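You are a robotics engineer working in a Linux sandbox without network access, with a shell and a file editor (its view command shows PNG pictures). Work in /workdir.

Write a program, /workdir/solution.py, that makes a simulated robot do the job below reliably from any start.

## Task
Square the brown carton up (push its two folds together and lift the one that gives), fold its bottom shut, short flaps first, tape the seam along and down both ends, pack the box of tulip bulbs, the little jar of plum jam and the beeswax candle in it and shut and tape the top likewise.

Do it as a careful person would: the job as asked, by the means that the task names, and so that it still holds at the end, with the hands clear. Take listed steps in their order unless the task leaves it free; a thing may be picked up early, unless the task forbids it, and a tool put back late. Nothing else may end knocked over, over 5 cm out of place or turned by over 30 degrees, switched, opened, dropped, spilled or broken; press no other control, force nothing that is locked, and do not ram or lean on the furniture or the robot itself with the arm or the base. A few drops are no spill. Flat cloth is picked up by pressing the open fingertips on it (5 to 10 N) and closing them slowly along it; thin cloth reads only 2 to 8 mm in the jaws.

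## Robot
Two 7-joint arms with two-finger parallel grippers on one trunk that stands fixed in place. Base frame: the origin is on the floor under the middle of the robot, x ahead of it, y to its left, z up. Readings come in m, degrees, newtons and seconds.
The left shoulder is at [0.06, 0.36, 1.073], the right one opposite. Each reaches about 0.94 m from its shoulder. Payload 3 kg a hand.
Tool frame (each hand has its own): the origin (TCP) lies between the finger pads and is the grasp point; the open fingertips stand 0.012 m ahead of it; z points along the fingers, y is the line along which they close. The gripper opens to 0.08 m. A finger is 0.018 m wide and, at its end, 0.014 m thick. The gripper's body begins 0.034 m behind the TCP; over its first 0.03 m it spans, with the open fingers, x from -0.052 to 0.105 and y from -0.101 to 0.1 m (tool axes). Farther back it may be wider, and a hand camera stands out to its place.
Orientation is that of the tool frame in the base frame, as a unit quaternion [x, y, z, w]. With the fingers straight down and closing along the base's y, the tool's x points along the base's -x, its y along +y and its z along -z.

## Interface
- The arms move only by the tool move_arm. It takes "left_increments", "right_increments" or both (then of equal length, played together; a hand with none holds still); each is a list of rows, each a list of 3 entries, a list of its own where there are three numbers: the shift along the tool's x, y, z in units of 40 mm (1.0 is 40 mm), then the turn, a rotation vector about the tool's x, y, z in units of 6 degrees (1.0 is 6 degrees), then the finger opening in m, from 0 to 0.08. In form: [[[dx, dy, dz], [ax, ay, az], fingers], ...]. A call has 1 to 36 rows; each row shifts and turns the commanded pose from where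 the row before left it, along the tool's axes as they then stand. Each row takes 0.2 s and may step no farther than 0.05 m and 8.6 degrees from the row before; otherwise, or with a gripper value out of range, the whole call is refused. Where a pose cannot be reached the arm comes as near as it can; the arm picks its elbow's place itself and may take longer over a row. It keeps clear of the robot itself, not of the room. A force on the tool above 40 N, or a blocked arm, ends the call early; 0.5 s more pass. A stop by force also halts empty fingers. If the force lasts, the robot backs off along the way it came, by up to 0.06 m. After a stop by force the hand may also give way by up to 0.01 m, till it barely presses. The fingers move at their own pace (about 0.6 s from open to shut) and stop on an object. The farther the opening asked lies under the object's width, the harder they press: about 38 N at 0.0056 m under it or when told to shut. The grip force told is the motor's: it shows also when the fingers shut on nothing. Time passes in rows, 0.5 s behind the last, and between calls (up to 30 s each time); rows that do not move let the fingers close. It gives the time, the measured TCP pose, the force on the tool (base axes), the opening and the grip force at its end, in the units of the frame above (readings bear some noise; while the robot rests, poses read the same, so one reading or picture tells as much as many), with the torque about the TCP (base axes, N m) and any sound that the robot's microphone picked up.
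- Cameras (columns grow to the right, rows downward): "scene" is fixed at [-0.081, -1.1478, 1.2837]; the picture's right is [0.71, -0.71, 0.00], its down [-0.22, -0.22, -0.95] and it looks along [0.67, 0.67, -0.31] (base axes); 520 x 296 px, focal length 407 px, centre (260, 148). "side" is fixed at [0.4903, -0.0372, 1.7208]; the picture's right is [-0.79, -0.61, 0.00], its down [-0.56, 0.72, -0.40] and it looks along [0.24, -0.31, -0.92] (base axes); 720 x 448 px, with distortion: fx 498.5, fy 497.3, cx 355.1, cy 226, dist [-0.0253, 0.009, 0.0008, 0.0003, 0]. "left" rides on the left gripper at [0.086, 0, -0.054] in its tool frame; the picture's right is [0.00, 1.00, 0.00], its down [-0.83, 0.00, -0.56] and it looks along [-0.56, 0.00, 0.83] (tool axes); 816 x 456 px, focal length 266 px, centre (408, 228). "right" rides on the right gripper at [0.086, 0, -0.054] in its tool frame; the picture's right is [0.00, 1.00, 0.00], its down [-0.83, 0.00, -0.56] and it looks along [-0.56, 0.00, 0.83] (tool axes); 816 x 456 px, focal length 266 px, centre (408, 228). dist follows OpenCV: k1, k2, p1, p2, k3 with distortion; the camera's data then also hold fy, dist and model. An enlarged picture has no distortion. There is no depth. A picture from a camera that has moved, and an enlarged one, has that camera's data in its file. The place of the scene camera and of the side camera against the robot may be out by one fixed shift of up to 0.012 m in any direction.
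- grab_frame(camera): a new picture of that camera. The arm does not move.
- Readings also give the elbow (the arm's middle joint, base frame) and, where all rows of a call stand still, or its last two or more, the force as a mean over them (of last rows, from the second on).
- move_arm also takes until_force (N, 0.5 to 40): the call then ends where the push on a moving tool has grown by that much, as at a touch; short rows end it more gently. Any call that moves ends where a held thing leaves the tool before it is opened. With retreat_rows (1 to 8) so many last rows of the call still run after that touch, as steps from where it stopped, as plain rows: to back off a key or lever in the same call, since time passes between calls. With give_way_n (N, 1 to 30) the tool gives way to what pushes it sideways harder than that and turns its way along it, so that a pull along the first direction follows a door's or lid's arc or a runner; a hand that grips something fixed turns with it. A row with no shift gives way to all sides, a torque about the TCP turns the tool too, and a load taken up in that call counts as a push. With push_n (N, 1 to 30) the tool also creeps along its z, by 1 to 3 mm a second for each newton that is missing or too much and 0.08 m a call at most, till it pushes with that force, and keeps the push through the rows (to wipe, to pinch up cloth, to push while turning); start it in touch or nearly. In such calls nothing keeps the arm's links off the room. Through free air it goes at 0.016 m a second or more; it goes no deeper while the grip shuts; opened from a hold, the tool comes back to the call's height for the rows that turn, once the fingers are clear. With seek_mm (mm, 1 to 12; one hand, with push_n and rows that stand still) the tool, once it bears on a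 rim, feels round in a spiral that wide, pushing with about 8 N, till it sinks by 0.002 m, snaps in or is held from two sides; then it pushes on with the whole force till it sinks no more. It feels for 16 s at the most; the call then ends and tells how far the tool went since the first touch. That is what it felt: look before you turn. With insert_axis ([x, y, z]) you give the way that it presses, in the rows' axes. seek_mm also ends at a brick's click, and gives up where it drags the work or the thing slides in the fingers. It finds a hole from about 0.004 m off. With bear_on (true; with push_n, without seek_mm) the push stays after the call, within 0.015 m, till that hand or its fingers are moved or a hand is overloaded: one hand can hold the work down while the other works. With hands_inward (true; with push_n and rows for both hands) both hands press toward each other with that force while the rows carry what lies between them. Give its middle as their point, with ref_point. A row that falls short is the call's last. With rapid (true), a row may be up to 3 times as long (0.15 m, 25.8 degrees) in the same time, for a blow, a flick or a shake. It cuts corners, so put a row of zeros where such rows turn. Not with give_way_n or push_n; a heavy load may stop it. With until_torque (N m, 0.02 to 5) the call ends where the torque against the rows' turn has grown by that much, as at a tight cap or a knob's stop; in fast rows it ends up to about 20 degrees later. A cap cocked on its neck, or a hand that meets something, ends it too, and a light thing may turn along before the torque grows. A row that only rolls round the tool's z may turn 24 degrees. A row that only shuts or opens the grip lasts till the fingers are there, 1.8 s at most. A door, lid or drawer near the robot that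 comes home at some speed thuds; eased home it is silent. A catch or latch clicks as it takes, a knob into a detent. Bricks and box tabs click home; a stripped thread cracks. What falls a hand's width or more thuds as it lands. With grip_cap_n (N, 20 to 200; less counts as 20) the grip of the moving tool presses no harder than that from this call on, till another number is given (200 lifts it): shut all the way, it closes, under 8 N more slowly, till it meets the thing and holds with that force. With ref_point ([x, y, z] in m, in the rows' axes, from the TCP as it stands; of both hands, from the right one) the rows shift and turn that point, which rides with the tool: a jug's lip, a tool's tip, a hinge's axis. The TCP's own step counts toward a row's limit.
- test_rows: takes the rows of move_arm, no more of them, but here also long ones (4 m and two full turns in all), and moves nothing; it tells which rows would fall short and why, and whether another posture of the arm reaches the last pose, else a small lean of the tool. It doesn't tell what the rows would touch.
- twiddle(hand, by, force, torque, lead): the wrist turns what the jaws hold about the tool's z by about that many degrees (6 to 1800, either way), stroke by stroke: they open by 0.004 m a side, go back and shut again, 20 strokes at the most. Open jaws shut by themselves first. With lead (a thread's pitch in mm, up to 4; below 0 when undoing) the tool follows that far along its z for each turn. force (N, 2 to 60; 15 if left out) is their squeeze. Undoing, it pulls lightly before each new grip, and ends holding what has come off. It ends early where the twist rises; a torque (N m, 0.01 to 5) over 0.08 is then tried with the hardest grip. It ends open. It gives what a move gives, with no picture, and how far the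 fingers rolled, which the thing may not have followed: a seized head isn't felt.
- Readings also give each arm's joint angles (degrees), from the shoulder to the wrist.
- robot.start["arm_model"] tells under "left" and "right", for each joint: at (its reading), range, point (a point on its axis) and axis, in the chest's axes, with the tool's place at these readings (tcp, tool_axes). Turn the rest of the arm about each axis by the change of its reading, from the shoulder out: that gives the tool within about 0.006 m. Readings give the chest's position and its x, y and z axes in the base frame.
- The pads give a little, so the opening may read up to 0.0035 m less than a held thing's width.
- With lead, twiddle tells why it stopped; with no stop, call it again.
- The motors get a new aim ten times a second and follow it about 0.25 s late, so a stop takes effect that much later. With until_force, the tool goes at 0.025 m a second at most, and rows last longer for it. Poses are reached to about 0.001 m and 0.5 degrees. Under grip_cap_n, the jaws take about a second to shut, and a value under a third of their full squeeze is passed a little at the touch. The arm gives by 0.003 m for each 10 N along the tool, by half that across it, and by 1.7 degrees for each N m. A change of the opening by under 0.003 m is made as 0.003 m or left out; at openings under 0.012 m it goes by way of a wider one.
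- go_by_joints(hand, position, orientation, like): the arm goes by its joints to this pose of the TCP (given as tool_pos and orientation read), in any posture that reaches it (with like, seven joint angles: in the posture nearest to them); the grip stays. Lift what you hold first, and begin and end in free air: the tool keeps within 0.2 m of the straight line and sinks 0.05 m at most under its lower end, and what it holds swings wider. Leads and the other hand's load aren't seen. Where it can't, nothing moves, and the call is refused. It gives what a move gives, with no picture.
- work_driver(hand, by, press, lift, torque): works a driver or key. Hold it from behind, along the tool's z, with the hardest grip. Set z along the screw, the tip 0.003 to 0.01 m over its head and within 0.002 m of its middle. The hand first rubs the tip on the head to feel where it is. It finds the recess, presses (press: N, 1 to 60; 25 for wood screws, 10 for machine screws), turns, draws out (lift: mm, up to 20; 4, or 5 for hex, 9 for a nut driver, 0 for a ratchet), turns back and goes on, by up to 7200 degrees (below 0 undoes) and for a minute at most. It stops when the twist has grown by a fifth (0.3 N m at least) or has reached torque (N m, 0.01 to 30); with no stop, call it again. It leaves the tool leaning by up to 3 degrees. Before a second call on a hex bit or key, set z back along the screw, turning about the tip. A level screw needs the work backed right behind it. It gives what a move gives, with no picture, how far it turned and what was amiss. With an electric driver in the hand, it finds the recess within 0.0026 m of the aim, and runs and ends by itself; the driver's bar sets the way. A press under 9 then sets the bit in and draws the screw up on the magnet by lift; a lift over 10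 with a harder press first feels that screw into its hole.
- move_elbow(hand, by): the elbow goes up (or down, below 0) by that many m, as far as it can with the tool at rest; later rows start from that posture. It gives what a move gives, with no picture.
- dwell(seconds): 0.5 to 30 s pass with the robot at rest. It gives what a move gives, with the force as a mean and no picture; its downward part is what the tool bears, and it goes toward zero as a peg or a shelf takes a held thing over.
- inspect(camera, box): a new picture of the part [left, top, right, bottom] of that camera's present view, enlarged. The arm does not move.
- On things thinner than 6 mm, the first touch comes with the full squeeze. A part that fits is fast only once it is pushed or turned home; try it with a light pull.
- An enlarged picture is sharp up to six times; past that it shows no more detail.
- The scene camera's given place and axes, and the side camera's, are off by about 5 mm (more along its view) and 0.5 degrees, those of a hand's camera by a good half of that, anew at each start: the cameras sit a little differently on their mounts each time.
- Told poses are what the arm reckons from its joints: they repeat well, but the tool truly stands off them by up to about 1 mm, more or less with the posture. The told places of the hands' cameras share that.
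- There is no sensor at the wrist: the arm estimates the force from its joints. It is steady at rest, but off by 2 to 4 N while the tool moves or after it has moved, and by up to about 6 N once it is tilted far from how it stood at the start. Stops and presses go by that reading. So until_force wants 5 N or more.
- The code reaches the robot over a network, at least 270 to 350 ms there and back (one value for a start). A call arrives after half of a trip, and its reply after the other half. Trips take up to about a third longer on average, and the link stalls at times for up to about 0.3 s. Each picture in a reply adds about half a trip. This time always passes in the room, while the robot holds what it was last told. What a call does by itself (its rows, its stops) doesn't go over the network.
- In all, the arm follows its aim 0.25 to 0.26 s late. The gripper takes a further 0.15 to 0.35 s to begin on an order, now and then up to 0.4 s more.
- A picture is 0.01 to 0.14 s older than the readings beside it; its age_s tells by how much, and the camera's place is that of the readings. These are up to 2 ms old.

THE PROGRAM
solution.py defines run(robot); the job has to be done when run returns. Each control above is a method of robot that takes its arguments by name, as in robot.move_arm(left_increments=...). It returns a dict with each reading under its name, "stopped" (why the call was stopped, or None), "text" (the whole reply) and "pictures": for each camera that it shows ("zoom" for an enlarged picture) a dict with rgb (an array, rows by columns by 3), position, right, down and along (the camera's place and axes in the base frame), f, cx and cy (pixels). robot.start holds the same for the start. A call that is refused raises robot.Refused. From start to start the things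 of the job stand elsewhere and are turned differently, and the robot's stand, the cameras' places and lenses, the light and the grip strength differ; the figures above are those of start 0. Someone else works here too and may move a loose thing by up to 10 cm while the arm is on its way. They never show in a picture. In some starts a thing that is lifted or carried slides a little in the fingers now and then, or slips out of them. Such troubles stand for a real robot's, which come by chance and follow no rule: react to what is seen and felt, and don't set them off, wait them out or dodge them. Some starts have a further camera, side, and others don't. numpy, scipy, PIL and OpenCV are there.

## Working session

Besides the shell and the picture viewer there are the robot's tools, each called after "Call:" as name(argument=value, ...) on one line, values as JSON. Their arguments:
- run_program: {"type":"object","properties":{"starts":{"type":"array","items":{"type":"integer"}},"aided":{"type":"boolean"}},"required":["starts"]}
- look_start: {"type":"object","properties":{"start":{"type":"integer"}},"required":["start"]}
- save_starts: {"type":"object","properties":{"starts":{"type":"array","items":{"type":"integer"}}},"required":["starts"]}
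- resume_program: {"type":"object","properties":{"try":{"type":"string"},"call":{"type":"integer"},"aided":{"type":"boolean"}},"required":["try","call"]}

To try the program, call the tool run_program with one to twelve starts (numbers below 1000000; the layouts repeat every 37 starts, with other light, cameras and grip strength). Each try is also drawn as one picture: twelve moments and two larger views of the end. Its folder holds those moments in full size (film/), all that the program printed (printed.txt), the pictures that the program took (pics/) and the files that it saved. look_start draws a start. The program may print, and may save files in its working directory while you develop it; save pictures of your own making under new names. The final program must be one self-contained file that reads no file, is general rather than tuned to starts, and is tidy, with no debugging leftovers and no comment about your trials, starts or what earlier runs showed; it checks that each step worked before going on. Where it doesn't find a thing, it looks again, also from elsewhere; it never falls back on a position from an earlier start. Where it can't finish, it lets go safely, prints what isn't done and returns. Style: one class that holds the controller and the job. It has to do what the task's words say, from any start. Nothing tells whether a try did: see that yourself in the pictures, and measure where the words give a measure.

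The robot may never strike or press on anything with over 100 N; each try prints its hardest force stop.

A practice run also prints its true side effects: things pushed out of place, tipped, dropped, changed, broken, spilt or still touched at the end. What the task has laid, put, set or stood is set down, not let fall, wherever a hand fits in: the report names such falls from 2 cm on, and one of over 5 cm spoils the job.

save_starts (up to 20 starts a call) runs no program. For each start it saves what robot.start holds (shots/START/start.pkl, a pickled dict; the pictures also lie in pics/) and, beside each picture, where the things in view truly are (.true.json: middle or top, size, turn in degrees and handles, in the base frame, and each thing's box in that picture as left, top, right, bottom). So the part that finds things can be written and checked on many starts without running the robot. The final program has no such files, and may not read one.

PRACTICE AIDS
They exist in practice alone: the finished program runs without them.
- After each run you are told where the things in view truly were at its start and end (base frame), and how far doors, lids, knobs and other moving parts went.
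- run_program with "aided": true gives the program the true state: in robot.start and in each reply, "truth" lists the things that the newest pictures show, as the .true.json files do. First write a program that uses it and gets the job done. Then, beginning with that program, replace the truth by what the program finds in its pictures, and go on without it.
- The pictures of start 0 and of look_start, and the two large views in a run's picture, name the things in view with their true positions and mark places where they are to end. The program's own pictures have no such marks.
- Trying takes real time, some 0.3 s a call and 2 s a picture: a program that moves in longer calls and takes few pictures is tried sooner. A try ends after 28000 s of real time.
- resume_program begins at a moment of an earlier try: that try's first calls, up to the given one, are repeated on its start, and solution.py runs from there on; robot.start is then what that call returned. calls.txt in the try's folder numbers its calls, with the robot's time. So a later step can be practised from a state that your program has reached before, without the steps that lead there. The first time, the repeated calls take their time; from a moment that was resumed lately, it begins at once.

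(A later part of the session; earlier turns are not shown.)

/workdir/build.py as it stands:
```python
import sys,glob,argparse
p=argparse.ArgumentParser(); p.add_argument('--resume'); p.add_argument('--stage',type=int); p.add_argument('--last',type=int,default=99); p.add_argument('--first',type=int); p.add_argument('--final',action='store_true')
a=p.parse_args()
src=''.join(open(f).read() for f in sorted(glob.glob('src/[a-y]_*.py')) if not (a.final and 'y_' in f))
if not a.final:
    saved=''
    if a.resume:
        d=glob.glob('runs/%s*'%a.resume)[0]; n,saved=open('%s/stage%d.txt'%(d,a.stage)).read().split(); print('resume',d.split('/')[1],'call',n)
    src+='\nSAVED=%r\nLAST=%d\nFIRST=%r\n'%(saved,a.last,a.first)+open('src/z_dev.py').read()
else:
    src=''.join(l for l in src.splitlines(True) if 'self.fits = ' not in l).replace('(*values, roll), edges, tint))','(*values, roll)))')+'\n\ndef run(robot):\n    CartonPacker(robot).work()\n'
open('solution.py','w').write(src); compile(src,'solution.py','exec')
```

```bash
cd /workdir && ./lc 104_start105 'take_gun' 75 200; grep "JUMP\|FAILED" runs/104_start105/log.txt | cut -c1-150
```

```text
runs/104_start105 15:56
#517 t1505 take_gun>pick |R p(740 -348 800) F(2 2 1) g27.0
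#518 t1507 pick>grip |R p(740 -347 800) F(2 2 2) g21.9
#519 t1509 take_gun>pick |R p(740 -347 885) F(0 1 -3) g21.9 HELD(-28 17 11)t1 G42 T(0.11 0.31 0.06)
#520 t1510 take_gun>rise |R p(741 -347 968) F(2 2 -4) g21.9 HELD(-28 17 11)t0 G42 T(-0.09 0.16 0.01)
#521 t1512 lay_tape>take_gun |R p(741 -494 969) F(0 2 -3) g21.9 HELD(-28 17 10)t0 G42 T(-0.02 0.27 0.03)
#522 t1515 travel>swing |R p(753 -547 952) F(1 3 3) g0.0 STOP row 8 held thing left the toolHELD(-54 -29 163)t0 G32 T(-0.14 0.22 0.17)
FAILED (see printed) [48.3, 33.0, -5.4, 103.4, -5.3, 33.0, 33.3] [-6.0, 46.0, -15.4, 66.7, 13.9, 79.5, -149.1]
#524 t1518 let_go>grip |R p(753 -547 952) F(1 4 3) g0.0 HELD(-54 -29 163)t0 G33 T(-0.14 0.24 0.17)
#525 t1519 let_go>let_go |L p(562 -107 908) F(0 -1 1) g38.6 |R p(757 -549 975) F(1 1 2) g39.9
#526 t1521 let_go>rise |L p(562 -107 1067) F(-1 2 -1) g38.4 |R p(757 -550 1069) F(0 2 0) g39.9
#527 t1524 travel>swing |L p(666 0 1035) F(-2 0 1) g79.7 |R p(600 -251 1038) F(0 1 2) g80.1
SEE carton True best0 q0.51 L3981 (633 -124) -14.4 w92 [86 45 90 44] ERR(-0.5 0.6) 0.4 w-0.6 [-2 2 1 0]
#530 t1528 survey>rise |L p(667 0 1069) F(-1 0 -1) g79.7 |R p(600 -251 1069) F(1 1 2) g80.1
#531 t1532 travel>swing |L p(550 -30 1100) F(-2 2 -1) g79.7 |R p(551 -521 1100) F(2 2 1) g80.1
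SEE tape gun (715 -468) 501.6 tip0 e0.56 t0.48 ERR(-2.2 1.8) -0.4 tilt0 z29
#534 t1549 travel>swing |L p(450 300 1100) F(-0 2 -0) g79.7
#535 t1554 travel>swing |L p(668 9 975) F(-3 2 1) g49.8 |R p(600 -257 975) F(0 -1 2) g50.0
#536 t1556 put_straight>carry |L p(657 -29 836) F(-5 1 -0) g49.8 |R p(608 -220 836) F(2 1 2) g50.0
#537 t1558 put_straight>carry |L p(656 -40 835) F(-3 10 3) g50.0 |R p(612 -210 836) F(1 -12 3) g50.0
#538 t1559 put_straight>carry |L p(655 -39 845) F(-3 10 -2) g50.0 |R p(612 -209 847) F(0 -10 0) g50.0
JUMP box of tulip bulbs [0.68, -0.129, 0.808] 106.0 [0.681, -0.142, 0.809] 102.0 1
#539 t1561 put_straight>carry |L p(661 -51 845) F(-2 11 -2) g50.0 |R p(608 -219 847) F(0 -10 0) g50.0
#540 t1563 put_straight>carry |L p(661 -52 836) F(-1 11 3) g50.0 |R p(607 -219 836) F(-1 -10 5) g50.0
#541 t1564 put_straight>carry |L p(669 -23 836) F(-3 2 1) g49.8 |R p(596 -247 836) F(2 -1 0) g50.0
#542 t1566 put_straight>carry |L p(678 5 1035) F(-3 1 -1) g49.8 |R p(588 -276 1035) F(1 -0 2) g50.0
#543 t1572 travel>swing |L p(673 -11 1037) F(-1 2 0) g79.7 |R p(593 -260 1038) F(0 3 1) g80.1
SEE carton True best0 q0.53 L3964 (635 -135) -17.8 w92 [90 45 90 43] ERR(-0.1 0.1) -0.1 w-0.1 [2 2 1 0]
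#546 t1579 travel>swing |L p(570 -115 1018) F(-2 1 0) g79.7 |R p(530 -480 1101) F(-0 3 2) g80.1
SEE carton True best0 q0.50 L4973 (634 -135) -17.8 w92 [89 44 88 44] ERR(-0.8 -0.5) -0.1 w-0.1 [1 1 -1 0]
#549 t1583 lay_tape>hold_longs |L p(571 -114 952) F(0 2 1) g79.7
#550 t1587 lay_tape>hold_longs |L p(570 -116 884) F(-2 2 11) g38.4
#551 t1592 travel>swing |R p(755 -480 959) F(2 1 0) g60.0
SEE tape gun (717 -471) 501.4 tip0 e0.53 t0.76 ERR(0.3 -1.0) -0.6 tilt0 z29
#553 t1599 pick>reach_for |R p(757 -482 850) F(1 2 3) g60.0
SEE tape gun (719 -473) 501.6 tip0 e0.35 t0.63 ERR(2.1 -2.8) -0.4 tilt0 z29
#555 t1608 pick>reach_for |R p(758 -482 800) F(1 2 2) g60.0
#556 t1609 pick>grip |R p(758 -482 800) F(-0 2 1) g27.0
#557 t1612 take_gun>pick |R p(747 -473 800) F(1 1 2) g27.0
#558 t1613 pick>grip |R p(747 -473 800) F(2 0 2) g21.9
#559 t1615 take_gun>pick |R p(747 -473 885) F(2 1 -2) g21.9 HELD(-28 17 9)t0 G42 T(0.07 0.28 0.01)
#560 t1616 take_gun>rise |R p(747 -473 968) F(2 2 -2) g21.9 HELD(-29 17 9)t0 G42 T(-0.03 0.31 0.06)
#561 t1617 lay_tape>take_gun |R p(748 -507 968) F(2 3 -2) g21.9 HELD(-28 17 9)t0 G42 T(-0.14 0.30 0.12)
#562 t1624 travel>swing |R p(752 -714 886) F(-1 2 -2) g21.9 HELD(-28 18 10)t0 G42 T(0.21 0.17 -0.01)
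#563 t1628 travel>swing |R p(669 -377 884) F(-0 1 -4) g21.9 HELD(-28 18 10)t0 G42 T(0.13 0.09 0.05)
#564 t1636 tape>lay_tape |R p(864 -209 1052) F(1 -0 -2) g21.9 HELD(-28 17 10)t90 G42 T(-0.40 0.33 -0.23)
#569 t1639 start_tape>roll |R p(872 -212 1021) F(3 -2 -0) g21.9 HELD(-28 17 10)t90 G42 T(-0.11 0.02 -0.30)
#570 t1642 start_tape>press_roller |R p(873 -212 938) F(3 0 -3) g21.9 HELD(-28 17 10)t90 G42 T(-0.13 0.21 -0.29)
#571 t1644 press_roller>roll |R p(873 -212 938) F(3 0 -2) g21.9 HELD(-27 17 10)t90 G42 T(-0.13 0.21 -0.30)
#572 t1646 press_roller>roll |R p(868 -211 938) F(4 -0 -3) g21.9 HELD(-28 16 10)t90 G42 T(0.09 0.22 -0.48)
#573 t1648 press_roller>roll |R p(866 -210 939) F(6 -2 -3) g21.9 HELD(-27 17 10)t90 G42 T(0.04 0.32 -0.69)
#574 t1650 press_roller>roll |R p(864 -211 938) F(7 -3 -2) g21.9 TXT heard: rip HELD(-28 17 10)t90 G42 T(-0.24 0.24 -0.89)
#575 t1652 press_roller>roll |R p(864 -210 938) F(8 -3 -1) g21.9 HELD(-28 17 11)t90 G42 T(-0.30 0.24 -1.02)
#576 t1657 start_tape>roll |R p(858 -208 1008) F(2 -1 -2) g21.9 TXT heard: snap, rip, rip HELD(-28 17 11)t90 G42 T(-0.15 0.29 -0.31)
#577 t1662 start_tape>press_roller |R p(742 -170 1063) F(1 -2 -2) g21.9 TXT heard: rip HELD(-28 17 10)t90 G42 T(-0.28 0.18 -0.12)
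#578 t1665 press_roller>roll |R p(742 -171 1062) F(2 -2 -1) g21.9 HELD(-27 17 11)t90 G42 T(-0.19 0.09 -0.09)
#579 t1667 press_roller>roll |R p(743 -171 1057) F(3 -2 -2) g21.9 HELD(-28 17 10)t90 G42 T(0.01 0.32 -0.08)
#580 t1669 press_roller>roll |R p(742 -171 1055) F(2 -2 6) g21.9 HELD(-27 16 11)t90 G42 T(-0.17 0.27 -0.04)
#581 t1672 start_tape>roll |R p(713 -162 1052) F(2 -1 6) g21.9 TXT heard: rip HELD(-28 17 10)t90 G42 T(-0.24 0.13 0.02)
#582 t1674 tape>lay_tape |L p(551 -109 946) F(-2 2 -1) g38.8 HELD(-28 16 10)t90 G42 T(-0.18 0.19 0.01)
#583 t1675 tape>lay_tape |L p(596 33 948) F(-2 1 -0) g38.8 HELD(-28 16 10)t90 G42 T(-0.12 0.28 0.00)
#584 t1679 travel>swing |L p(676 -8 947) F(-2 3 0) g80.1 HELD(-28 17 10)t90 G42 T(-0.13 0.10 0.01)
#585 t1681 tape>lay_tape |L p(654 -74 896) F(-1 3 0) g80.1 HELD(-27 16 11)t90 G42 T(-0.12 0.25 0.09)
#586 t1683 tape>lay_tape |L p(654 -74 885) F(-6 4 11) g80.1 HELD(-28 17 10)t90 G42 T(-0.14 0.24 0.00)
#587 t1685 tape>lay_tape |L p(654 -74 885) F(-7 5 14) g80.1 HELD(-27 17 11)t90 G42 T(-0.15 0.25 -0.00)
#588 t1692 end_tape>roll |R p(488 -91 1045) F(3 -3 4) g21.9 TXT heard: rip, rip, rip, rip HELD(-27 17 10)t89 G42 T(-0.28 0.24 -0.36)
#590 t1701 end_tape>roll |R p(404 -65 994) F(1 -4 -1) g21.9 HELD(-28 17 10)t90 G42 T(-0.11 0.10 0.16)
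#591 t1707 end_tape>roll |R p(365 -53 935) F(0 -3 -2) g21.9 HELD(-27 17 10)t90 G42 T(-0.14 0.01 -0.01)
#592 t1708 end_tape>press_roller |R p(366 -53 925) F(0 -2 -1) g21.9 HELD(-28 17 10)t90 G42 T(-0.16 -0.06 -0.00)
#593 t1710 press_roller>roll |R p(366 -49 927) F(2 -3 -2) g21.9 HELD(-27 18 10)t89 G42 T(-0.27 -0.01 -0.01)
#594 t1712 press_roller>roll |R p(370 -50 927) F(0 -1 -2) g21.9 HELD(-27 18 9)t89 G42 T(-0.32 -0.23 -0.02)
#595 t1714 press_roller>roll |R p(373 -51 927) F(-1 -1 -2) g21.9 HELD(-27 17 10)t89 G42 T(-0.30 -0.34 -0.06)
#596 t1716 press_roller>roll |R p(376 -52 926) F(-3 1 -2) g21.9 TXT heard: rip HELD(-27 17 10)t89 G42 T(-0.35 -0.32 0.07)
#597 t1719 press_roller>roll |R p(376 -52 926) F(-5 1 -2) g21.9 HELD(-27 17 10)t89 G42 T(-0.28 -0.30 0.19)
#598 t1722 end_tape>roll |R p(376 -52 893) F(-6 -1 -1) g21.9 TXT heard: rip, rip, snap, rip HELD(-27 17 10)t89 G42 T(-0.15 -0.25 0.30)
#599 t1725 end_tape>roll |R p(450 -75 975) F(-2 -1 -2) g21.9 TXT heard: snap HELD(-27 17 10)t89 G42 T(-0.18 -0.15 0.37)
JUMP teal tape gun [0.781, -0.692, 0.799] 3.0 [0.712, -0.356, 0.799] 163.0 0
FAILED (see printed) [48.3, 33.0, -5.4, 103.4, -5.3, 33.0, 33.3] [-6.0, 46.0, -15.4, 66.7, 13.9, 79.5, -149.1]
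JUMP box of tulip bulbs [0.68, -0.129, 0.808] 106.0 [0.681, -0.142, 0.809] 102.0 1
```

```bash
cd /workdir && cat src/a_sight.py
```

```text
# A box is its middle and three half axes. A figure is a function of some values, the first three of
# them x, y and yaw, and of the eye's place; it gives a thing's edges as lines, and the boxes that hide them.
BOX_EDGES = np.array([[np.roll([end, u, v], axis) for end in (-1, 1)] for axis in range(3) for u in (-1, 1) for v in (-1, 1)])
OPPONENTS = np.array([[1, -1, 0], [0, 1, -1], [1 / 3, 1 / 3, 1 / 3]], np.float32).T
EIGHTH_TURNS = [turn(UP, degrees) for degrees in range(0, 180, 45)]
FAINT = 0.02                        # the slope of an edge that just counts
CHANCE = 0.15                       # this share of a figure lies on some edge anyway


def box_lines(boxes):
    return (boxes[:, None, None, 0] + np.einsum("eci,bij->becj", BOX_EDGES, boxes[:, 1:])).reshape(-1, 2, 3)


def drum_lines(middle, half_axis, radius, eye):
    """The outline of a cylinder: its nearer end, as far as it shows, and its flanks with the arc between them."""
    half_axis = half_axis * np.sign(half_axis @ (eye - middle))
    side = unit(np.cross(half_axis, eye - middle))
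    front = unit(np.cross(side, half_axis))
    flank = np.arccos(min(1.0, radius / (front @ (eye - middle))))
    around = np.pi if half_axis @ (eye - middle - 2 * half_axis) > 0 else flank
    near, far = [middle + half_axis * end + radius * (np.outer(np.cos(angles), front) + np.outer(np.sin(angles), side))
                 for end, angles in ((1, np.linspace(-around, around, 29)), (-1, np.linspace(-flank, flank, 13)))]
    rest = np.vstack([far[0] + 2 * half_axis, far, far[-1] + 2 * half_axis])
    return np.vstack([np.stack([way[:-1], way[1:]], axis=1) for way in (near, rest)])


def drum_boxes(box):
    """Boxes that nearly fill the cylinder in this box."""
    return [np.vstack([box[0], np.diag([0.92, 0.38, 1]) @ rotation @ box[1:]]) for rotation in EIGHTH_TURNS]


def make_view(picture, eye, hidden):
    """A picture made ready for fitting. `hidden` lists point sets whose hulls block the sight."""
    view = SimpleNamespace(eye=eye, axes=np.column_stack([picture[key] for key in ("right", "down", "along")]),
                           f=picture["f"], centre=np.array([picture["cx"], picture["cy"]]) - 0.5)
    free = np.pad(np.ones(np.subtract(picture["rgb"].shape[:2], (32, 4)), np.float32), ((2, 30), (2, 2)))
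    for points in hidden:
        cv2.fillConvexPoly(free, cv2.convexHull(project(view, points).astype(np.int32)), 0.0)
    view.free = free
    view.tints = np.log(cv2.GaussianBlur(picture["rgb"].astype(np.float32), (0, 0), 0.8) + 15) @ OPPONENTS
    pixels = project(view, TABLE_TOP[::7])
    wood = sample(view.tints, pixels[sample(free, pixels) > 0])
    if len(wood):
        view.tints -= np.median(wood[wood[:, 2] >= np.percentile(wood[:, 2], 65)], axis=0)
    view.slopes = dx, dy = [cv2.Sobel(view.tints, -1, x, 1 - x, scale=1 / 8) * free[..., None] for x in (1, 0)]
    # Edges by their doubled direction: so clutter cancels out, and they can be blurred.
    edges = np.dstack([(dy * dy - dx * dx).sum(2), -2 * (dx * dy).sum(2)]) / ((dx * dx + dy * dy).sum(2, keepdims=True) + FAINT ** 2)
    blurred = [cv2.GaussianBlur(edges, (0, 0), sigma) for sigma in (0.5, 3, 10)]
    view.fine, view.coarse = blurred[0] - blurred[2], 1.6 * (blurred[1] - blurred[2])
    return view


def project(view, points):
    local = (points - view.eye) @ view.axes
    return np.clip(local[..., :2] / np.maximum(local[..., 2:], 1e-4) * view.f + view.centre, -5000, 5000)


def sample(image, pixels):
    column, row = np.moveaxis((pixels + 0.5).astype(int), -1, 0)
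    return image[np.clip(row, 0, image.shape[0] - 1), np.clip(column, 0, image.shape[1] - 1)]


def in_sight(eye, points, boxes):
    inverse, size = np.linalg.inv(boxes[:, 1:]), 1 - 0.0002 / np.linalg.norm(boxes[:, None, 1:], axis=3)
    start, ray = (points - boxes[:, None, 0]) @ inverse, (eye - points) @ inverse + 1e-12
    first, second = (-size - start) / ray, (size - start) / ray
    return ~(np.maximum(np.minimum(first, second).max(2), 0) < np.maximum(first, second).min(2)).any(0)


def cut(lines, pieces):
    """The ends of the pieces (line numbers, where along them) of these lines."""
    index, parts = pieces
    return lines[index, :1] + parts[..., None] * (lines[index, 1:] - lines[index, :1])


def seen_pieces(eye, lines, boxes, spacing=0.02):
    """Divides the lines into pieces that span `spacing` radians, and keeps those that no box hides."""
    counts = np.ceil(np.linalg.norm(lines[:, 1] - lines[:, 0], axis=1) / np.linalg.norm(lines.mean(1) - eye, axis=1) / spacing).astype(int)
    index = np.repeat(np.arange(len(lines)), counts)
    parts = ((np.arange(len(index)) - np.repeat(np.cumsum(counts) - counts, counts))[:, None] + [0, 1]) / counts[index, None]
    keep = in_sight(eye, cut(lines, (index, parts)).mean(1), boxes)
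    return index[keep], parts[keep]


def support(view, edges, ends):
    """How many pixels of the pieces lie on like edges, and how many are in view."""
    pixels = project(view, ends)
    middle, (dx, dy) = pixels.mean(-2), np.moveaxis(pixels[..., 1, :] - pixels[..., 0, :], -1, 0)
    found, length = sample(edges, middle), np.hypot(dx, dy) + 1e-6
    along = (found[..., 0] * (dx * dx - dy * dy) + found[..., 1] * 2 * dx * dy) / length
    return (np.array([along, length]) * sample(view.free, middle)).sum(-1)


def outline(view, figure, values, spacing=0.02):
    lines, boxes = figure(values, view.eye)
    return cut(lines, seen_pieces(view.eye, lines, boxes, spacing))


def rating(views, figure, values):
    return sum(support(view, view.fine, outline(view, figure, values)) for view in views)


def scan(views, figure, values, index, options, part=slice(None)):
    """The values with the best of the options at this index, judged by the part of the figure's lines that moves."""
    lines, boxes = figure(values, None)
    others, judges = np.delete(lines, part, axis=0), [copy.copy(view) for view in views]
    for view in judges:                 # edges that the rest of the figure explains are left out
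        taken = project(view, cut(others, seen_pieces(view.eye, others, boxes))).astype(np.int32)
        view.free = cv2.polylines(view.free.copy(), taken, False, 0.0, 5)

    def score(trial):
        lines, boxes = figure(trial, None)
        found, length = sum(support(view, view.coarse, cut(lines[part], seen_pieces(view.eye, lines[part], boxes, 0.04))) for view in judges)
        return found - CHANCE * length - min(30, abs(trial[index] - values[index]))

    trials = np.tile(values, (len(options), 1))
    trials[:, index] = options
    return max([values, *trials], key=score)


def peaks(places, scores, count, distance):
    """The best few of the places (x, y, yaw) that lie apart."""
    found = []
    for _ in range(count):
        found.append(places[scores.argmax()])
        scores = np.where(np.linalg.norm((places - found[-1]) * [1, 1, 0.002], axis=1) < distance, -np.inf, scores)
    return found


def slide(views, figure, values, reach, twists, count, step):
    """The few places round that of `values` where the figure fits best."""
    offsets = np.arange(-(reach // step), reach // step + 1) * step
    shifts = np.array([(x, y, 0) for x in offsets for y in offsets if np.hypot(x, y) <= reach])
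    turned = [np.r_[values[:2], values[2] + twist, values[3:]] for twist in twists]
    scores = [sum(support(view, view.coarse, outline(view, figure, trial, 6 * step) + shifts[:, None, None])[0] for view in views) for trial in turned]
    places = np.vstack([trial[:3] + shifts for trial in turned])
    return [np.r_[place, values[3:]] for place in peaks(places, np.ravel(scores), count, 2.5 * step)]


def nearest_edges(view, pixels, reach):
    """For pieces given by their ends' pixels: their normals, and the place and weight of the edges beside them."""
    run = pixels[:, 1] - pixels[:, 0]
    normals = run[:, ::-1] * [1, -1] / (np.linalg.norm(run, axis=1, keepdims=True) + 1e-6)
    offsets = np.arange(-reach, reach + 0.1, 0.25)
    probes = (pixels.mean(1)[:, None] + offsets[:, None] * normals[:, None]).astype(np.float32)
    dx, dy = [cv2.remap(slope, probes, None, cv2.INTER_LINEAR) for slope in view.slopes]
    power = ((dx * normals[:, None, :1] + dy * normals[:, None, 1:]) ** 2).sum(2)
    crest = (power >= np.roll(power, 1, 1)) & (power > np.roll(power, -1, 1)) & (np.abs(offsets) < reach)
    weights = crest * power / (power + 2 * FAINT ** 2) * np.exp(-(offsets / reach) ** 2)
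    return normals, probes[np.arange(len(probes)), weights.argmax(1)], weights.max(1)


def snap(views, figure, values, leeway, reaches=(7, 4, 2.5, 2)):
    """Draws the figure onto the edges next to it; each value may stray by about its leeway."""
    start = values
    for reach in reaches:
        marks = []
        for view in views:
            lines, boxes = figure(values, view.eye)
            pieces = seen_pieces(view.eye, lines, boxes)
            if len(pieces[0]):
                marks.append((view, pieces, *nearest_edges(view, project(view, cut(lines, pieces)), reach)))

        def misfit(trial):
            return np.concatenate([(trial - start) / leeway] + [
                weights * ((project(view, cut(figure(trial, view.eye)[0], pieces).mean(1)) - targets) * normals).sum(1)
                for view, pieces, normals, targets, weights in marks])

        values = least_squares(misfit, values, loss="cauchy", f_scale=reach / 3, x_scale=leeway, max_nfev=3).x
        values = np.where(np.abs(values - start) < 5 * leeway, values, start)
    return values


def carton_boxes(values, rim):
    """The upper flaps, the walls and the lower flaps. Values: x, y, yaw, wall angle and, standing, flap angles."""
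    (a, n), swing, centre = axes(values[2]), np.radians(values[3]), np.r_[values[:2], TABLE]
    if rim is None:
        across, axis, folds = a * np.cos(swing) + UP * np.sin(swing), n, np.zeros((4, 1))
        centre += UP * CARD + (across - a) * SHORT_WALL / 2
    else:
        across, axis, folds = heading(values[2] + values[3]), UP, np.radians(values[4:])[:, None]
        centre += UP * (rim - WALL_HEIGHT / 2)
    spans = np.array([a * (HALF_A - CARD / 2), across * (HALF_N - CARD / 2)])
    offsets, widths = np.vstack([spans, -spans]), spans[[1, 0, 1, 0]]
    along = widths / np.linalg.norm(widths, axis=1, keepdims=True)
    out = offsets - along * (offsets * along).sum(1, keepdims=True)
    out /= np.linalg.norm(out, axis=1, keepdims=True)
    middles, heights = centre + offsets + out * CARD / 2, np.outer(WALL_HEIGHT / 2 - np.tile([SHORT_DROP, 0], 2), axis)
    upper, lower = [[middles + heights * end + way * FLAP / 2, widths - along * SLOT, way * FLAP / 2, face * CARD / 2] for end, way, face in (
        (1, axis * np.cos(folds) - out * np.sin(folds), out * np.cos(folds) + axis * np.sin(folds)), (-1, np.tile(-axis, (4, 1)), out))]
    boxes = np.hstack([upper, [middles, widths, heights, out * CARD / 2], lower]).swapaxes(0, 1)
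    return boxes[:8] if rim == RIM_UPRIGHT else boxes


def thing_parts(name, roll, values, floor=0.0):
    """Each part of a loose thing as a box, with whether it is round."""
    nose, height = GUN_RESTS[roll] if name == GUN else (0, shape_of(name, roll)[3] / 2)
    rotation = turn(UP, values[2]) @ turn(heading(-90), nose) @ (np.diag([1, -1, 1]) if roll == 180 else turn(heading(0), roll))
    middle = np.r_[values[:2], TABLE + floor + height]
    return [(np.vstack([middle + rotation @ (x, y, (low + high - SHAPES[name][3]) / 2), (rotation * (size[0], size[-1], (high - low) / 2)).T]),
             len(size) == 1) for x, y, low, high, *size in PARTS[name] + [PLATE] * (roll == 180)]


def thing_figure(name, roll, floor, hiding):
    def figure(values, eye):
        parts = thing_parts(name, roll, values, floor)
        lines = [drum_lines(box[0], box[3], np.linalg.norm(box[1]), eye) if is_round else box_lines(box[None]) for box, is_round in parts]
        boxes = [box for box, is_round in parts if not is_round] + list(hiding) + (drum_boxes(parts[2][0]) if name == GUN else [])
        return np.vstack(lines), np.reshape(boxes, (-1, 4, 3))

    return figure


def filling(boxes):
    cube = np.array(list(itertools.product((-0.65, 0, 0.65), (-0.65, 0, 0.65), (-0.5, 0.5))))
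    return np.vstack([box[0] + cube @ box[1:] for box in boxes])


def all_in_view(views, parts):
    """Whether some of each part shows."""
    return all(any(sample(view.free, project(view, filling([box]))).any() for view in views) for box, _ in parts)


def tint_share(views, tints, points):
    """For each set of points, the share of them that has one of these tints."""
    found = seen = 0
    for view in views:
        pixels = project(view, points)
        colours, free = sample(view.tints, pixels), sample(view.free, pixels)
        likeness = np.max([np.exp(-(((colours - np.float32(mean)) / np.float32(spread)) ** 2).sum(-1) / 2) for mean, spread in tints], axis=0)
        found, seen = found + (likeness * free).sum(-1), seen + free.sum(-1)
    return found / (seen + 0.1 * points.shape[-2])


def patches(views, tints, boxes, feet, yaws, count):
    """The few places where boxes, given at the origin, show these tints and their surroundings do not."""
    ring = np.array([boxes[0][0] + unit(way) * (np.abs(boxes[0][1:] @ unit(way)).sum() + 0.012) for way in map(heading, range(0, 360, 45))])
    ring[:, 2] = TABLE
    places = np.array([np.c_[feet[:, :2], np.full(len(feet), yaw)] for yaw in yaws]).reshape(-1, 3)
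    inner, outer = [np.concatenate([tint_share(views, tints, points @ turn(UP, yaw).T + feet[:, None] * (1, 1, 0)) for yaw in yaws])
                    for points in (filling(boxes), ring)]
    return peaks(places, inner - 0.7 * outer, count, 0.04)


def circles(views, box, feet, count):
    """The few places where the round top of a part, given at the origin, shows."""
    places, top = feet * (1, 1, 0), drum_lines(box[0], box[3], np.linalg.norm(box[1]), np.ones(3))[:28]
    found, length = sum(support(view, view.coarse, top + places[:, None, None]) for view in views)
    return peaks(places, found / (length + 60), count, 0.04)


def finger_hull(side, gap):
    """Points round one finger, in the tool frame."""
    return np.array([(x, side * (gap / 2 + y), z) for x in (-0.012, 0.012)
                     for y, z in ((-0.003, 0.014), (0.017, 0.014), (-0.003, -0.01), (0.034, -0.025), (0.003, -0.036), (0.034, -0.036))])
```

```bash
cd /workdir && cat src/c_vision.py
```

```text
    # ---------------------------------------------------------------- looking

    def look(self, hand, fingers=False):
        """A view from the hand's camera, without its fingers and what they hold unless these are asked for."""
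        position, rotation = self.pose(hand)
        hidden = [] if fingers else [finger_hull(side, self.gap(hand)) for side in (-1, 1)]
        if hand == "right" and self.held:
            hidden.append(np.array(list(itertools.product((-0.04, 0.04), (-0.027, 0.027), (-0.01, 0.05)))))
        return make_view(self.robot.grab_frame(camera=hand)["pictures"][hand], position + rotation @ self.mount[hand],
                         [position + points @ rotation.T for points in hidden])

    def calibrate(self, hand):
        """Finds how the camera sits on the hand from where it sees the open fingers' pads."""
        view, (position, rotation) = self.look(hand, fingers=True), self.pose(hand)
        pads = position + np.vstack([np.stack([way[:-1], way[1:]], axis=1) for way in (PAD, PAD * [1, -1, 1])]) @ rotation.T

        def figure(shift, eye):
            return pads + shift, np.zeros((0, 4, 3))

        shifts = np.mgrid[-12:13, -12:13, -16:17].reshape(3, -1).T / 1000 @ view.axes.T
        scores = support(view, view.fine, outline(view, figure, np.zeros(3)) + shifts[:, None, None])[0]
        shift = snap([view], figure, shifts[scores.argmax()], np.full(3, 0.003), (3, 2, 2))
        found, length = rating([view], figure, shift)
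        if found > 0.35 * length:
            self.mount[hand] = self.mount[hand] - shift @ rotation

    def shape(self, name):
        return shape_of(name, self.rolls[name])

    def fit_thing(self, name, views, feet, floor=0.0, hiding=()):
        """Looks for a loose thing near these feet, and where it was last seen. Returns (x, y, yaw, roll) or None."""
        fits = []
        for roll in GUN_RESTS if name == GUN else (0, 90):
            figure = thing_figure(name, roll, floor, hiding)
            yaws = range(0, 360, 12) if name == GUN else [0]
            twists = range(-15, 16, 3) if name == GUN else range(0, PERIODS[name], 6) if roll or name == TULIPS else [0]
            boxes = [box for box, _ in thing_parts(name, roll, np.zeros(3), floor)[:2]]
            places = patches(views, TINTS[name], boxes, feet, yaws, 4 if len(feet) > 1000 else 2)
            if name == GUN:             # perhaps only its handle shows its colour, with the roll at either end
                for place in patches(views, TINTS[name], boxes[:1], feet, yaws, 1):
                    places += [place, place + np.r_[2 * (turn(UP, place[2]) @ boxes[0][0])[:2], 180]]
            places += circles(views, boxes[-1], feet, 2) if len(twists) == 1 else []
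            guesses = [slide(views, figure, place, 0.027, twists, 1, 0.003)[0] for place in places]
            guesses = [(values, False) for values in guesses if all_in_view(views, thing_parts(name, roll, values, floor)[:2])]
            if name in self.things and roll == self.rolls[name]:
                guesses.append((np.r_[self.things[name][0][:2], self.things[name][1]], True))
            for values, known in guesses:
                values = snap(views, figure, values, np.array([0.003, 0.003, 3]))
                found, length = rating(views, figure, values)
                edges = found / (length + 60)
                tint = tint_share(views, TINTS[name], filling([box for box, _ in thing_parts(name, roll, values, floor)[:2]]))
                shows = edges > (0.22 if known else 0.28) and tint > 0.1 or known and edges > 0.36
                if shows and np.linalg.norm(feet[:, :2] - values[:2], axis=1).min() < 0.015:
                    fits.append((edges + 0.3 * tint - 0.05 * (roll != self.rolls[name]), (*values, roll), edges, tint))
        self.fits = fits
        return max(fits)[1] if fits else None

    def note_thing(self, name, fit):
        """Takes over a fit, with the yaw that is nearest to the known one. Returns how much that changed."""
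        foot, yaw, roll = np.r_[fit[:2], TABLE], fit[2], fit[3]
        known_foot, known_yaw = self.things.get(name, (foot, yaw))
        twist = wrap(yaw - known_yaw, PERIODS[name]) * (roll > 0 or name in (GUN, TULIPS))
        change = np.linalg.norm(foot - known_foot) + abs(twist) / 1000 + (roll != self.rolls[name])
        self.things[name], self.rolls[name] = (foot, known_yaw + twist), roll
        return change

    def free_table(self, *missing):
        """The places on the table where the missing things could stand."""
        return TABLE_TOP[self.clearance(TABLE_TOP, *missing) > 0.005]

    def fit_near(self, name):
        feet = self.free_table(name)
        return self.fit_thing(name, [self.look("right")], feet[np.linalg.norm(feet - self.things[name][0], axis=1) < 0.13])

    def find_thing(self, name):
        """Looks at a thing from the right hand. Returns how far it is from where it was expected."""
        fit = self.fit_near(name)
        if fit is None:
            raise RuntimeError(f"the {name} is not where it was seen")
        return self.note_thing(name, fit)

    def still_there(self, name):
        fit = self.fit_near(name)
        return fit is not None and np.linalg.norm(self.things[name][0][:2] - fit[:2]) < 0.015

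    def carton_figure(self, values, eye):
        boxes = carton_boxes(values, self.rim)
        return box_lines(boxes), boxes

    def carton_values(self):
        return np.r_[self.middle[:2], self.yaw, self.wall, [self.flaps[flap] for flap in FLAPS if self.rim]]

    def fit_carton(self, views, guesses, bent):
        """Fits the carton, the first guess being the likeliest; if it was `bent`, all its angles are tried. Returns whether it is there."""
        def refined(values):
            if bent and self.rim is None:
                values = scan(views, self.carton_figure, values, 3, np.arange(2, 110, 3))
            for flap in range(4 if bent and self.rim else 0):
                values = scan(views, self.carton_figure, values, 4 + flap, np.arange(-126, 91, 4), slice(12 * flap, 12 * flap + 12))
            return snap(views, self.carton_figure, values, np.array([0.003, 0.003, 2, 2, 8, 8, 8, 8])[:len(values)])

        fits = [refined(guess) for guess in guesses]
        found, length = np.transpose([rating(views, self.carton_figure, values) for values in fits])
        best = np.argmax(found - CHANCE * length + 0.02 * length[0] * (np.arange(len(fits)) == 0))
        self.fits = best, fits, found / (length + 1), length
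        if found[best] < 0.2 * length[best] + 100:
            return False
        values = fits[best]
        self.middle, self.yaw, self.wall = np.r_[values[:2], TABLE], values[2], values[3]
        self.flaps = dict(zip(FLAPS, values[4:]))
        return True

    def find_carton(self, hands, bent=False):
        """Looks at the carton from these hands. Returns how far it is from where it was expected."""
        self.views, known = [self.look(hand) for hand in hands], self.carton_values()
        if not self.fit_carton(self.views, [known] + slide(self.views, self.carton_figure, known, 0.11, range(-27, 28, 3), 2, 0.008), bent):
            raise RuntimeError("the carton is not where it was seen")
        return np.linalg.norm(self.middle[:2] - known[:2])

    def find_lying(self, views):
        """Searches the whole table for the carton that does not stand yet."""
        flat = np.vstack([UP * (TABLE + CARD), np.diag([(LONG_WALL + SHORT_WALL) / 2, WALL_HEIGHT / 2 + FLAP, CARD])])
        places = patches(views, CARD_TINT, [flat], TABLE_TOP[::3], range(-180, 0, 12), 2)
        guesses = [np.r_[x, y, yaw + twist, 2] for x, y, yaw in places for twist in (0, 180)]
        guesses = guesses if self.middle is None else [self.carton_values()] + guesses
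        return self.fit_carton(views, [slide(views, self.carton_figure, guess, 0.06, range(-18, 19, 3), 1, 0.006)[0] for guess in guesses], True)

    def find_all(self, views, missing):
        """Returns those of the missing things that these views do not show."""
        for name in list(missing):
            if name == CARTON:
                found = self.find_lying(views)
            else:
                found = self.fit_thing(name, views, self.free_table(*missing))
                if found:
                    self.note_thing(name, found)
            missing = [other for other in missing if other != name or not found]
        return missing

    def survey(self):
        """Looks the table over, from further places as long as something is missing."""
        missing = [name for name in (GUN, TULIPS, CANDLE, JAR) if name not in self.packed] + [CARTON] * (self.rim is None)
        self.rise(0.3)
        for x, left_y, right_y, pitch in ((0.55, -0.03, -0.52, 0), (0.70, -0.08, -0.42, -20), (0.62, 0.10, -0.64, 12)):
            self.travel(*[(np.array([x, y, TABLE + 0.33]), leaning(heading(0), pitch, heading(180)), OPEN) for y in (left_y, right_y)])
            if self.middle is None:
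                for hand in HANDS:
                    self.calibrate(hand)
            missing = self.find_all([self.look(hand) for hand in HANDS], missing)
            if not missing:
                break
        self.travel(left=self.rest_pose("left"))
        for name in set(missing) & set(self.things):
            self.travel(right=(self.things[name][0] + (-0.03, 0, 0.2), frame(-UP, heading(180)), OPEN))
            missing = self.find_all([self.look("right")], missing)
        if missing == [self.grasp[0]] and self.in_carton(missing[0]):
            self.stow(missing.pop())
        if missing:
            raise RuntimeError("could not find the " + " and the ".join(missing))

    def in_carton(self, name):
        """Whether a good that slipped from the fingers lies in the open carton."""
        if self.rim != RIM_UPRIGHT or name == GUN:
            return False
        self.view_carton()
        feet = TABLE_TOP[block_distance(TABLE_TOP, self.middle, self.yaw, (HALF_A - 0.02, HALF_N - 0.02, 0, 1)) < 0]
        return self.fit_thing(name, self.views, feet, FLOOR, carton_boxes(self.carton_values(), self.rim)) is not None

    def tape_shares(self, views):
        """How well the tape's two edges show on each half of the seam and down each end."""
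        top, shares = self.middle + UP * (self.rim + CARD), []
        boxes = carton_boxes(self.carton_values(), self.rim)[4:8]
        for out in (self.a, -self.a):
            corner = top + out * (HALF_A + CARD)
            for way in ([top, top + out * (HALF_A - 0.005)], [corner - UP * 0.012, corner - UP * 0.036]):
                lines = np.array([np.add(way, self.n * side * TAPE / 2) for side in (1, -1)])
                shifts = np.outer(np.arange(-0.018, 0.0181, 0.0005), self.n)[:, None, None]
                found, length = sum(support(view, view.fine, cut(lines, seen_pieces(view.eye, lines, boxes)) + shifts) for view in views)
                shares.append((found / (length + 1)).max())
        return shares
```

```bash
cd /workdir && ls src && python3 build.py --final && cp solution.py tmp/final_2.py && rm -rf tmp/src_105 && cp -r src tmp/src_105 && wc -l solution.py && grep -n "fits" solution.py
```

```text
a_head.py
a_sight.py
a_start.py
b_motion.py
c_vision.py
d_job.py
z_dev.py
1623 solution.py
294:    """The few places round that of `values` where the figure fits best."""
672:        fits = []
694:                    fits.append((edges + 0.3 * tint - 0.05 * (roll != self.rolls[name]), (*values, roll)))
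695:        return max(fits)[1] if fits else None
741:        fits = [refined(guess) for guess in guesses]
742:        found, length = np.transpose([rating(views, self.carton_figure, values) for values in fits])
743:        best = np.argmax(found - CHANCE * length + 0.02 * length[0] * (np.arange(len(fits)) == 0))
746:        values = fits[best]
```

Call:
run_program(starts=[112,113,114,115,116,117,118,119,120,121,122,123])

```text
start 112: the program ran to its end; ended at 441 s after 139 calls; force stops 0; side effects: none; picture: runs/105_start112/film.png
truly, at the start (base frame, m): brown carton middle [0.708, -0.217, 0.772], turned -102.0 degrees; box of tulip bulbs middle [0.594, -0.022, 0.791], turned 125.0 degrees; brown carton inside top [0.667, -0.208, 0.843], turned -102.0 degrees; little jar of plum jam middle [0.716, -0.522, 0.804], turned -94.0 degrees; beeswax candle middle [0.737, -0.052, 0.797], turned -83.0 degrees; brown carton back bottom flap middle [0.597, -0.336, 0.781], turned to 0.0 degrees (shut 90.0, open 0.0); brown carton back wall middle [0.679, -0.353, 0.781], turned to 178.0 degrees (shut 90.0, open 0.0); brown carton front bottom flap middle [0.626, -0.199, 0.772], turned to 0.0 degrees (shut 90.0, open 0.0); brown carton left bottom flap middle [0.636, -0.171, 0.778], turned to 0.0 degrees (shut 90.0, open 0.0); brown carton back top flap middle [0.761, -0.371, 0.781], turned to 0.0 degrees (shut 90.0, open 0.0); brown carton left wall middle [0.714, -0.187, 0.778], turned to 2.0 degrees (shut 90.0, open 0.0)
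truly, at the end (base frame, m): brown carton middle [0.564, -0.148, 0.889], turned -80.0 degrees; box of tulip bulbs middle [0.6, -0.531, 0.791], turned 135.0 degrees; brown carton inside top [0.635, -0.137, 0.931], turned -80.0 degrees; little jar of plum jam middle [0.716, -0.522, 0.804], turned -94.0 degrees; beeswax candle middle [0.569, -0.63, 0.797], turned 157.0 degrees; brown carton right bottom flap middle [0.651, -0.236, 0.969], turned to 0.0 degrees (shut 90.0, open 0.0); brown carton right wall middle [0.652, -0.236, 0.889], turned to 90.9 degrees (shut 90.0, open 0.0); brown carton front bottom flap middle [0.564, -0.148, 0.973], turned to 0.1 degrees (shut 90.0, open 0.0); brown carton left bottom flap middle [0.618, -0.035, 0.969], turned to -0.0 degrees (shut 90.0, open 0.0); brown carton right top flap middle [0.651, -0.236, 0.809], turned to -0.0 degrees (shut 90.0, open 0.0); brown carton back bottom flap middle [0.705, -0.122, 0.973], turned to 0.0 degrees (shut 90.0, open 0.0); brown carton left wall middle [0.618, -0.035, 0.889], turned to 90.9 degrees (shut 90.0, open 0.0); brown carton front top flap middle [0.564, -0.148, 0.805], turned to 0.6 degrees (shut 90.0, open 0.0); brown carton back wall middle [0.705, -0.122, 0.889], turned to 89.1 degrees (shut 90.0, open 0.0)
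truly, parts that move: brown carton back bottom flap turns from 90 (shut) to 0 (open) degrees: 0 at the start, 0 to 0 on the way, 0 at the end; brown carton back wall turns from 90 (shut) to 0 (open) degrees: 178 at the start, 45 to 178 on the way, 89.1 at the end; brown carton front bottom flap turns from 90 (shut) to 0 (open) degrees: 0 at the start, 0 to 0.1 on the way, 0.1 at the end; brown carton left bottom flap turns from 90 (shut) to 0 (open) degrees: 0 at the start, 0 to 0 on the way, -0 at the end; brown carton back top flap turns from 90 (shut) to 0 (open) degrees: 0 at the start, 0 to 0 on the way, -0 at the end; brown carton left wall turns from 90 (shut) to 0 (open) degrees: 2 at the start, 2 to 135 on the way, 90.9 at the end; brown carton left top flap turns from 90 (shut) to 0 (open) degrees: 0 at the start, 0 to 0 on the way, 0 at the end; brown carton right bottom flap turns from 90 (shut) to 0 (open) degrees: -0 at the start, -0 to -0 on the way, 0 at the end
Trying to stand it bottom up: the carton is not between the hands
Trying to stand it bottom up: the carton is not between the hands
Trying to stand it bottom up: the carton is not between the hands
Trying to stand it bottom up: the carton is not between the hands
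Trying to stand it bottom up: the carton is not between the hands
Trying to stand it bottom up: the carton is not between the hands
Not done: stand it bottom up, fold the short bottom flaps, slide it to the taping place, fold the long bottom flaps, tape the bottom, put the tape gun aside, turn the carton over, spread the top flaps, pack the box of tulip bulbs, pack the jar of plum jam, pack the beeswax candle, fold the short top flaps, fold the long top flaps, tape the top, put the tape gun back

start 113: the program ran to its end; ended at 1037 s after 412 calls; force stops 0; side effects: none; picture: runs/105_start113/film.png
truly, at the start (base frame, m): brown carton middle [0.647, -0.246, 0.772], turned -82.0 degrees; box of tulip bulbs middle [0.613, -0.058, 0.791], turned -90.0 degrees; brown carton inside top [0.605, -0.252, 0.843], turned -82.0 degrees; little jar of plum jam middle [0.656, -0.539, 0.804], turned -124.0 degrees; beeswax candle middle [0.707, -0.074, 0.797], turned -84.0 degrees; brown carton back bottom flap middle [0.583, -0.396, 0.781], turned to 0.0 degrees (shut 90.0, open 0.0); brown carton right bottom flap middle [0.592, -0.426, 0.774], turned to -0.0 degrees (shut 90.0, open 0.0); brown carton front bottom flap middle [0.564, -0.258, 0.772], turned to 0.0 degrees (shut 90.0, open 0.0); brown carton left bottom flap middle [0.563, -0.228, 0.778], turned to 0.0 degrees (shut 90.0, open 0.0); brown carton left wall middle [0.643, -0.216, 0.778], turned to 2.0 degrees (shut 90.0, open 0.0); brown carton back wall middle [0.666, -0.385, 0.781], turned to 178.0 degrees (shut 90.0, open 0.0); brown carton left top flap middle [0.722, -0.205, 0.778], turned to 0.0 degrees (shut 90.0, open 0.0); brown carton front top flap middle [0.73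, -0.234, 0.772], turned to 0.0 degrees (shut 90.0, open 0.0); brown carton back top flap middle [0.749, -0.373, 0.781], turned to 0.0 degrees (shut 90.0, open 0.0)
truly, at the end (base frame, m): brown carton middle [0.616, -0.204, 0.82], turned 163.0 degrees; box of tulip bulbs middle [0.68, -0.145, 0.798], turned -78.0 degrees; brown carton inside top [0.637, -0.136, 0.778], turned 163.0 degrees; little jar of plum jam middle [0.591, -0.087, 0.811], turned 41.0 degrees; beeswax candle middle [0.587, -0.151, 0.804], turned -169.0 degrees; brown carton front top flap middle [0.626, -0.17, 0.868], turned to 90.2 degrees (shut 90.0, open 0.0); brown carton left top flap middle [0.697, -0.156, 0.864], turned to 89.9 degrees (shut 90.0, open 0.0); brown carton right top flap middle [0.571, -0.114, 0.864], turned to 89.9 degrees (shut 90.0, open 0.0)
truly, parts that move: brown carton back bottom flap turns from 90 (shut) to 0 (open) degrees: 0 at the start, -4.7 to 90.3 on the way, 90 at the end; brown carton right bottom flap turns from 90 (shut) to 0 (open) degrees: -0 at the start, -0 to 132.5 on the way, 89.7 at the end; brown carton front bottom flap turns from 90 (shut) to 0 (open) degrees: 0 at the start, -0.2 to 90.4 on the way, 90 at the end; brown carton left bottom flap turns from 90 (shut) to 0 (open) degrees: 0 at the start, 0 to 132 on the way, 89.7 at the end; brown carton left wall turns from 90 (shut) to 0 (open) degrees: 2 at the start, 2 to 135 on the way, 87.5 at the end; brown carton back wall turns from 90 (shut) to 0 (open) degrees: 178 at the start, 45 to 178 on the way, 92.5 at the end; brown carton left top flap turns from 90 (shut) to 0 (open) degrees: 0 at the start, -108.6 to 104.3 on the way, 89.9 at the end; brown carton front top flap turns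 from 90 (shut) to 0 (open) degrees: 0 at the start, -113.6 to 90.4 on the way, 90.2 at the end

start 114: the program ran to its end; ended at 1023 s after 402 calls; force stops 0; side effects: none; picture: runs/105_start114/film.png
truly, at the start (base frame, m): brown carton middle [0.711, -0.308, 0.772], turned -47.0 degrees; box of tulip bulbs middle [0.587, 0.0, 0.791], turned -97.0 degrees; brown carton inside top [0.681, -0.337, 0.843], turned -47.0 degrees; little jar of plum jam middle [0.675, -0.534, 0.804], turned -92.0 degrees; beeswax candle middle [0.702, -0.065, 0.797], turned -111.0 degrees; brown carton left bottom flap middle [0.632, -0.341, 0.778], turned to 0.0 degrees (shut 90.0, open 0.0); brown carton front bottom flap middle [0.65, -0.366, 0.772], turned to 0.0 degrees (shut 90.0, open 0.0); brown carton left wall middle [0.69, -0.286, 0.778], turned to 2.0 degrees (shut 90.0, open 0.0); brown carton left top flap middle [0.749, -0.231, 0.778], turned to 0.0 degrees (shut 90.0, open 0.0)
truly, at the end (base frame, m): brown carton middle [0.618, -0.198, 0.82], turned 165.0 degrees; box of tulip bulbs middle [0.682, -0.135, 0.798], turned -76.0 degrees; brown carton inside top [0.637, -0.129, 0.778], turned 165.0 degrees; little jar of plum jam middle [0.589, -0.083, 0.811], turned 49.0 degrees; beeswax candle middle [0.587, -0.147, 0.804], turned -100.0 degrees; brown carton front top flap middle [0.627, -0.164, 0.868], turned to 90.2 degrees (shut 90.0, open 0.0); teal tape gun middle [0.731, -0.666, 0.799], turned 5.0 degrees; brown carton left top flap middle [0.698, -0.147, 0.864], turned to 89.9 degrees (shut 90.0, open 0.0); brown carton right top flap middle [0.571, -0.109, 0.864], turned to 89.9 degrees (shut 90.0, open 0.0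)
truly, parts that move: brown carton left bottom flap turns from 90 (shut) to 0 (open) degrees: 0 at the start, 0 to 132.1 on the way, 89.7 at the end; brown carton front bottom flap turns from 90 (shut) to 0 (open) degrees: 0 at the start, -0.2 to 90.5 on the way, 90 at the end; brown carton left wall turns from 90 (shut) to 0 (open) degrees: 2 at the start, 2 to 135 on the way, 87.5 at the end; brown carton left top flap turns from 90 (shut) to 0 (open) degrees: 0 at the start, -107.7 to 101.8 on the way, 89.9 at the end; brown carton back bottom flap turns from 90 (shut) to 0 (open) degrees: 0 at the start, -4.3 to 90.3 on the way, 90 at the end; brown carton back wall turns from 90 (shut) to 0 (open) degrees: 178 at the start, 45 to 178 on the way, 92.5 at the end; brown carton front top flap turns from 90 (shut) to 0 (open) degrees: 0 at the start, -112 to 90.4 on the way, 90.2 at the end; brown carton back top flap turns from 90 (shut) to 0 (open) degrees: 0 at the start, -111.6 to 90.3 on the way, 90.2 at the end

start 115: the program ran to its end; ended at 1077 s after 424 calls; force stops 0; side effects: none; picture: runs/105_start115/film.png
truly, at the start (base frame, m): brown carton middle [0.643, -0.214, 0.772], turned -83.0 degrees; box of tulip bulbs middle [0.653, -0.019, 0.791], turned -38.0 degrees; brown carton inside top [0.602, -0.219, 0.843], turned -83.0 degrees; little jar of plum jam middle [0.696, -0.525, 0.804], turned -80.0 degrees; beeswax candle middle [0.76, -0.063, 0.797], turned -85.0 degrees; brown carton back bottom flap middle [0.577, -0.363, 0.781], turned to 0.0 degrees (shut 90.0, open 0.0); brown carton right bottom flap middle [0.584, -0.392, 0.774], turned to -0.0 degrees (shut 90.0, open 0.0); brown carton back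 wall middle [0.66, -0.353, 0.781], turned to 178.0 degrees (shut 90.0, open 0.0); brown carton right wall middle [0.664, -0.383, 0.774], turned to 2.0 degrees (shut 90.0, open 0.0); brown carton front bottom flap middle [0.56, -0.224, 0.772], turned to 0.0 degrees (shut 90.0, open 0.0); brown carton left bottom flap middle [0.56, -0.194, 0.778], turned to 0.0 degrees (shut 90.0, open 0.0); brown carton back top flap middle [0.743, -0.343, 0.781], turned to 0.0 degrees (shut 90.0, open 0.0); brown carton right top flap middle [0.743, -0.373, 0.774], turned to -0.0 degrees (shut 90.0, open 0.0); brown carton left wall middle [0.64, -0.184, 0.778], turned to 2.0 degrees (shut 90.0, open 0.0); brown carton left top flap middle [0.719, -0.175, 0.778], turned to 0.0 degrees (shut 90.0, open 0.0); brown carton front top flap middle [0.727, -0.204, 0.772], turned to 0.0 degrees (shut 90.0, open 0.0)
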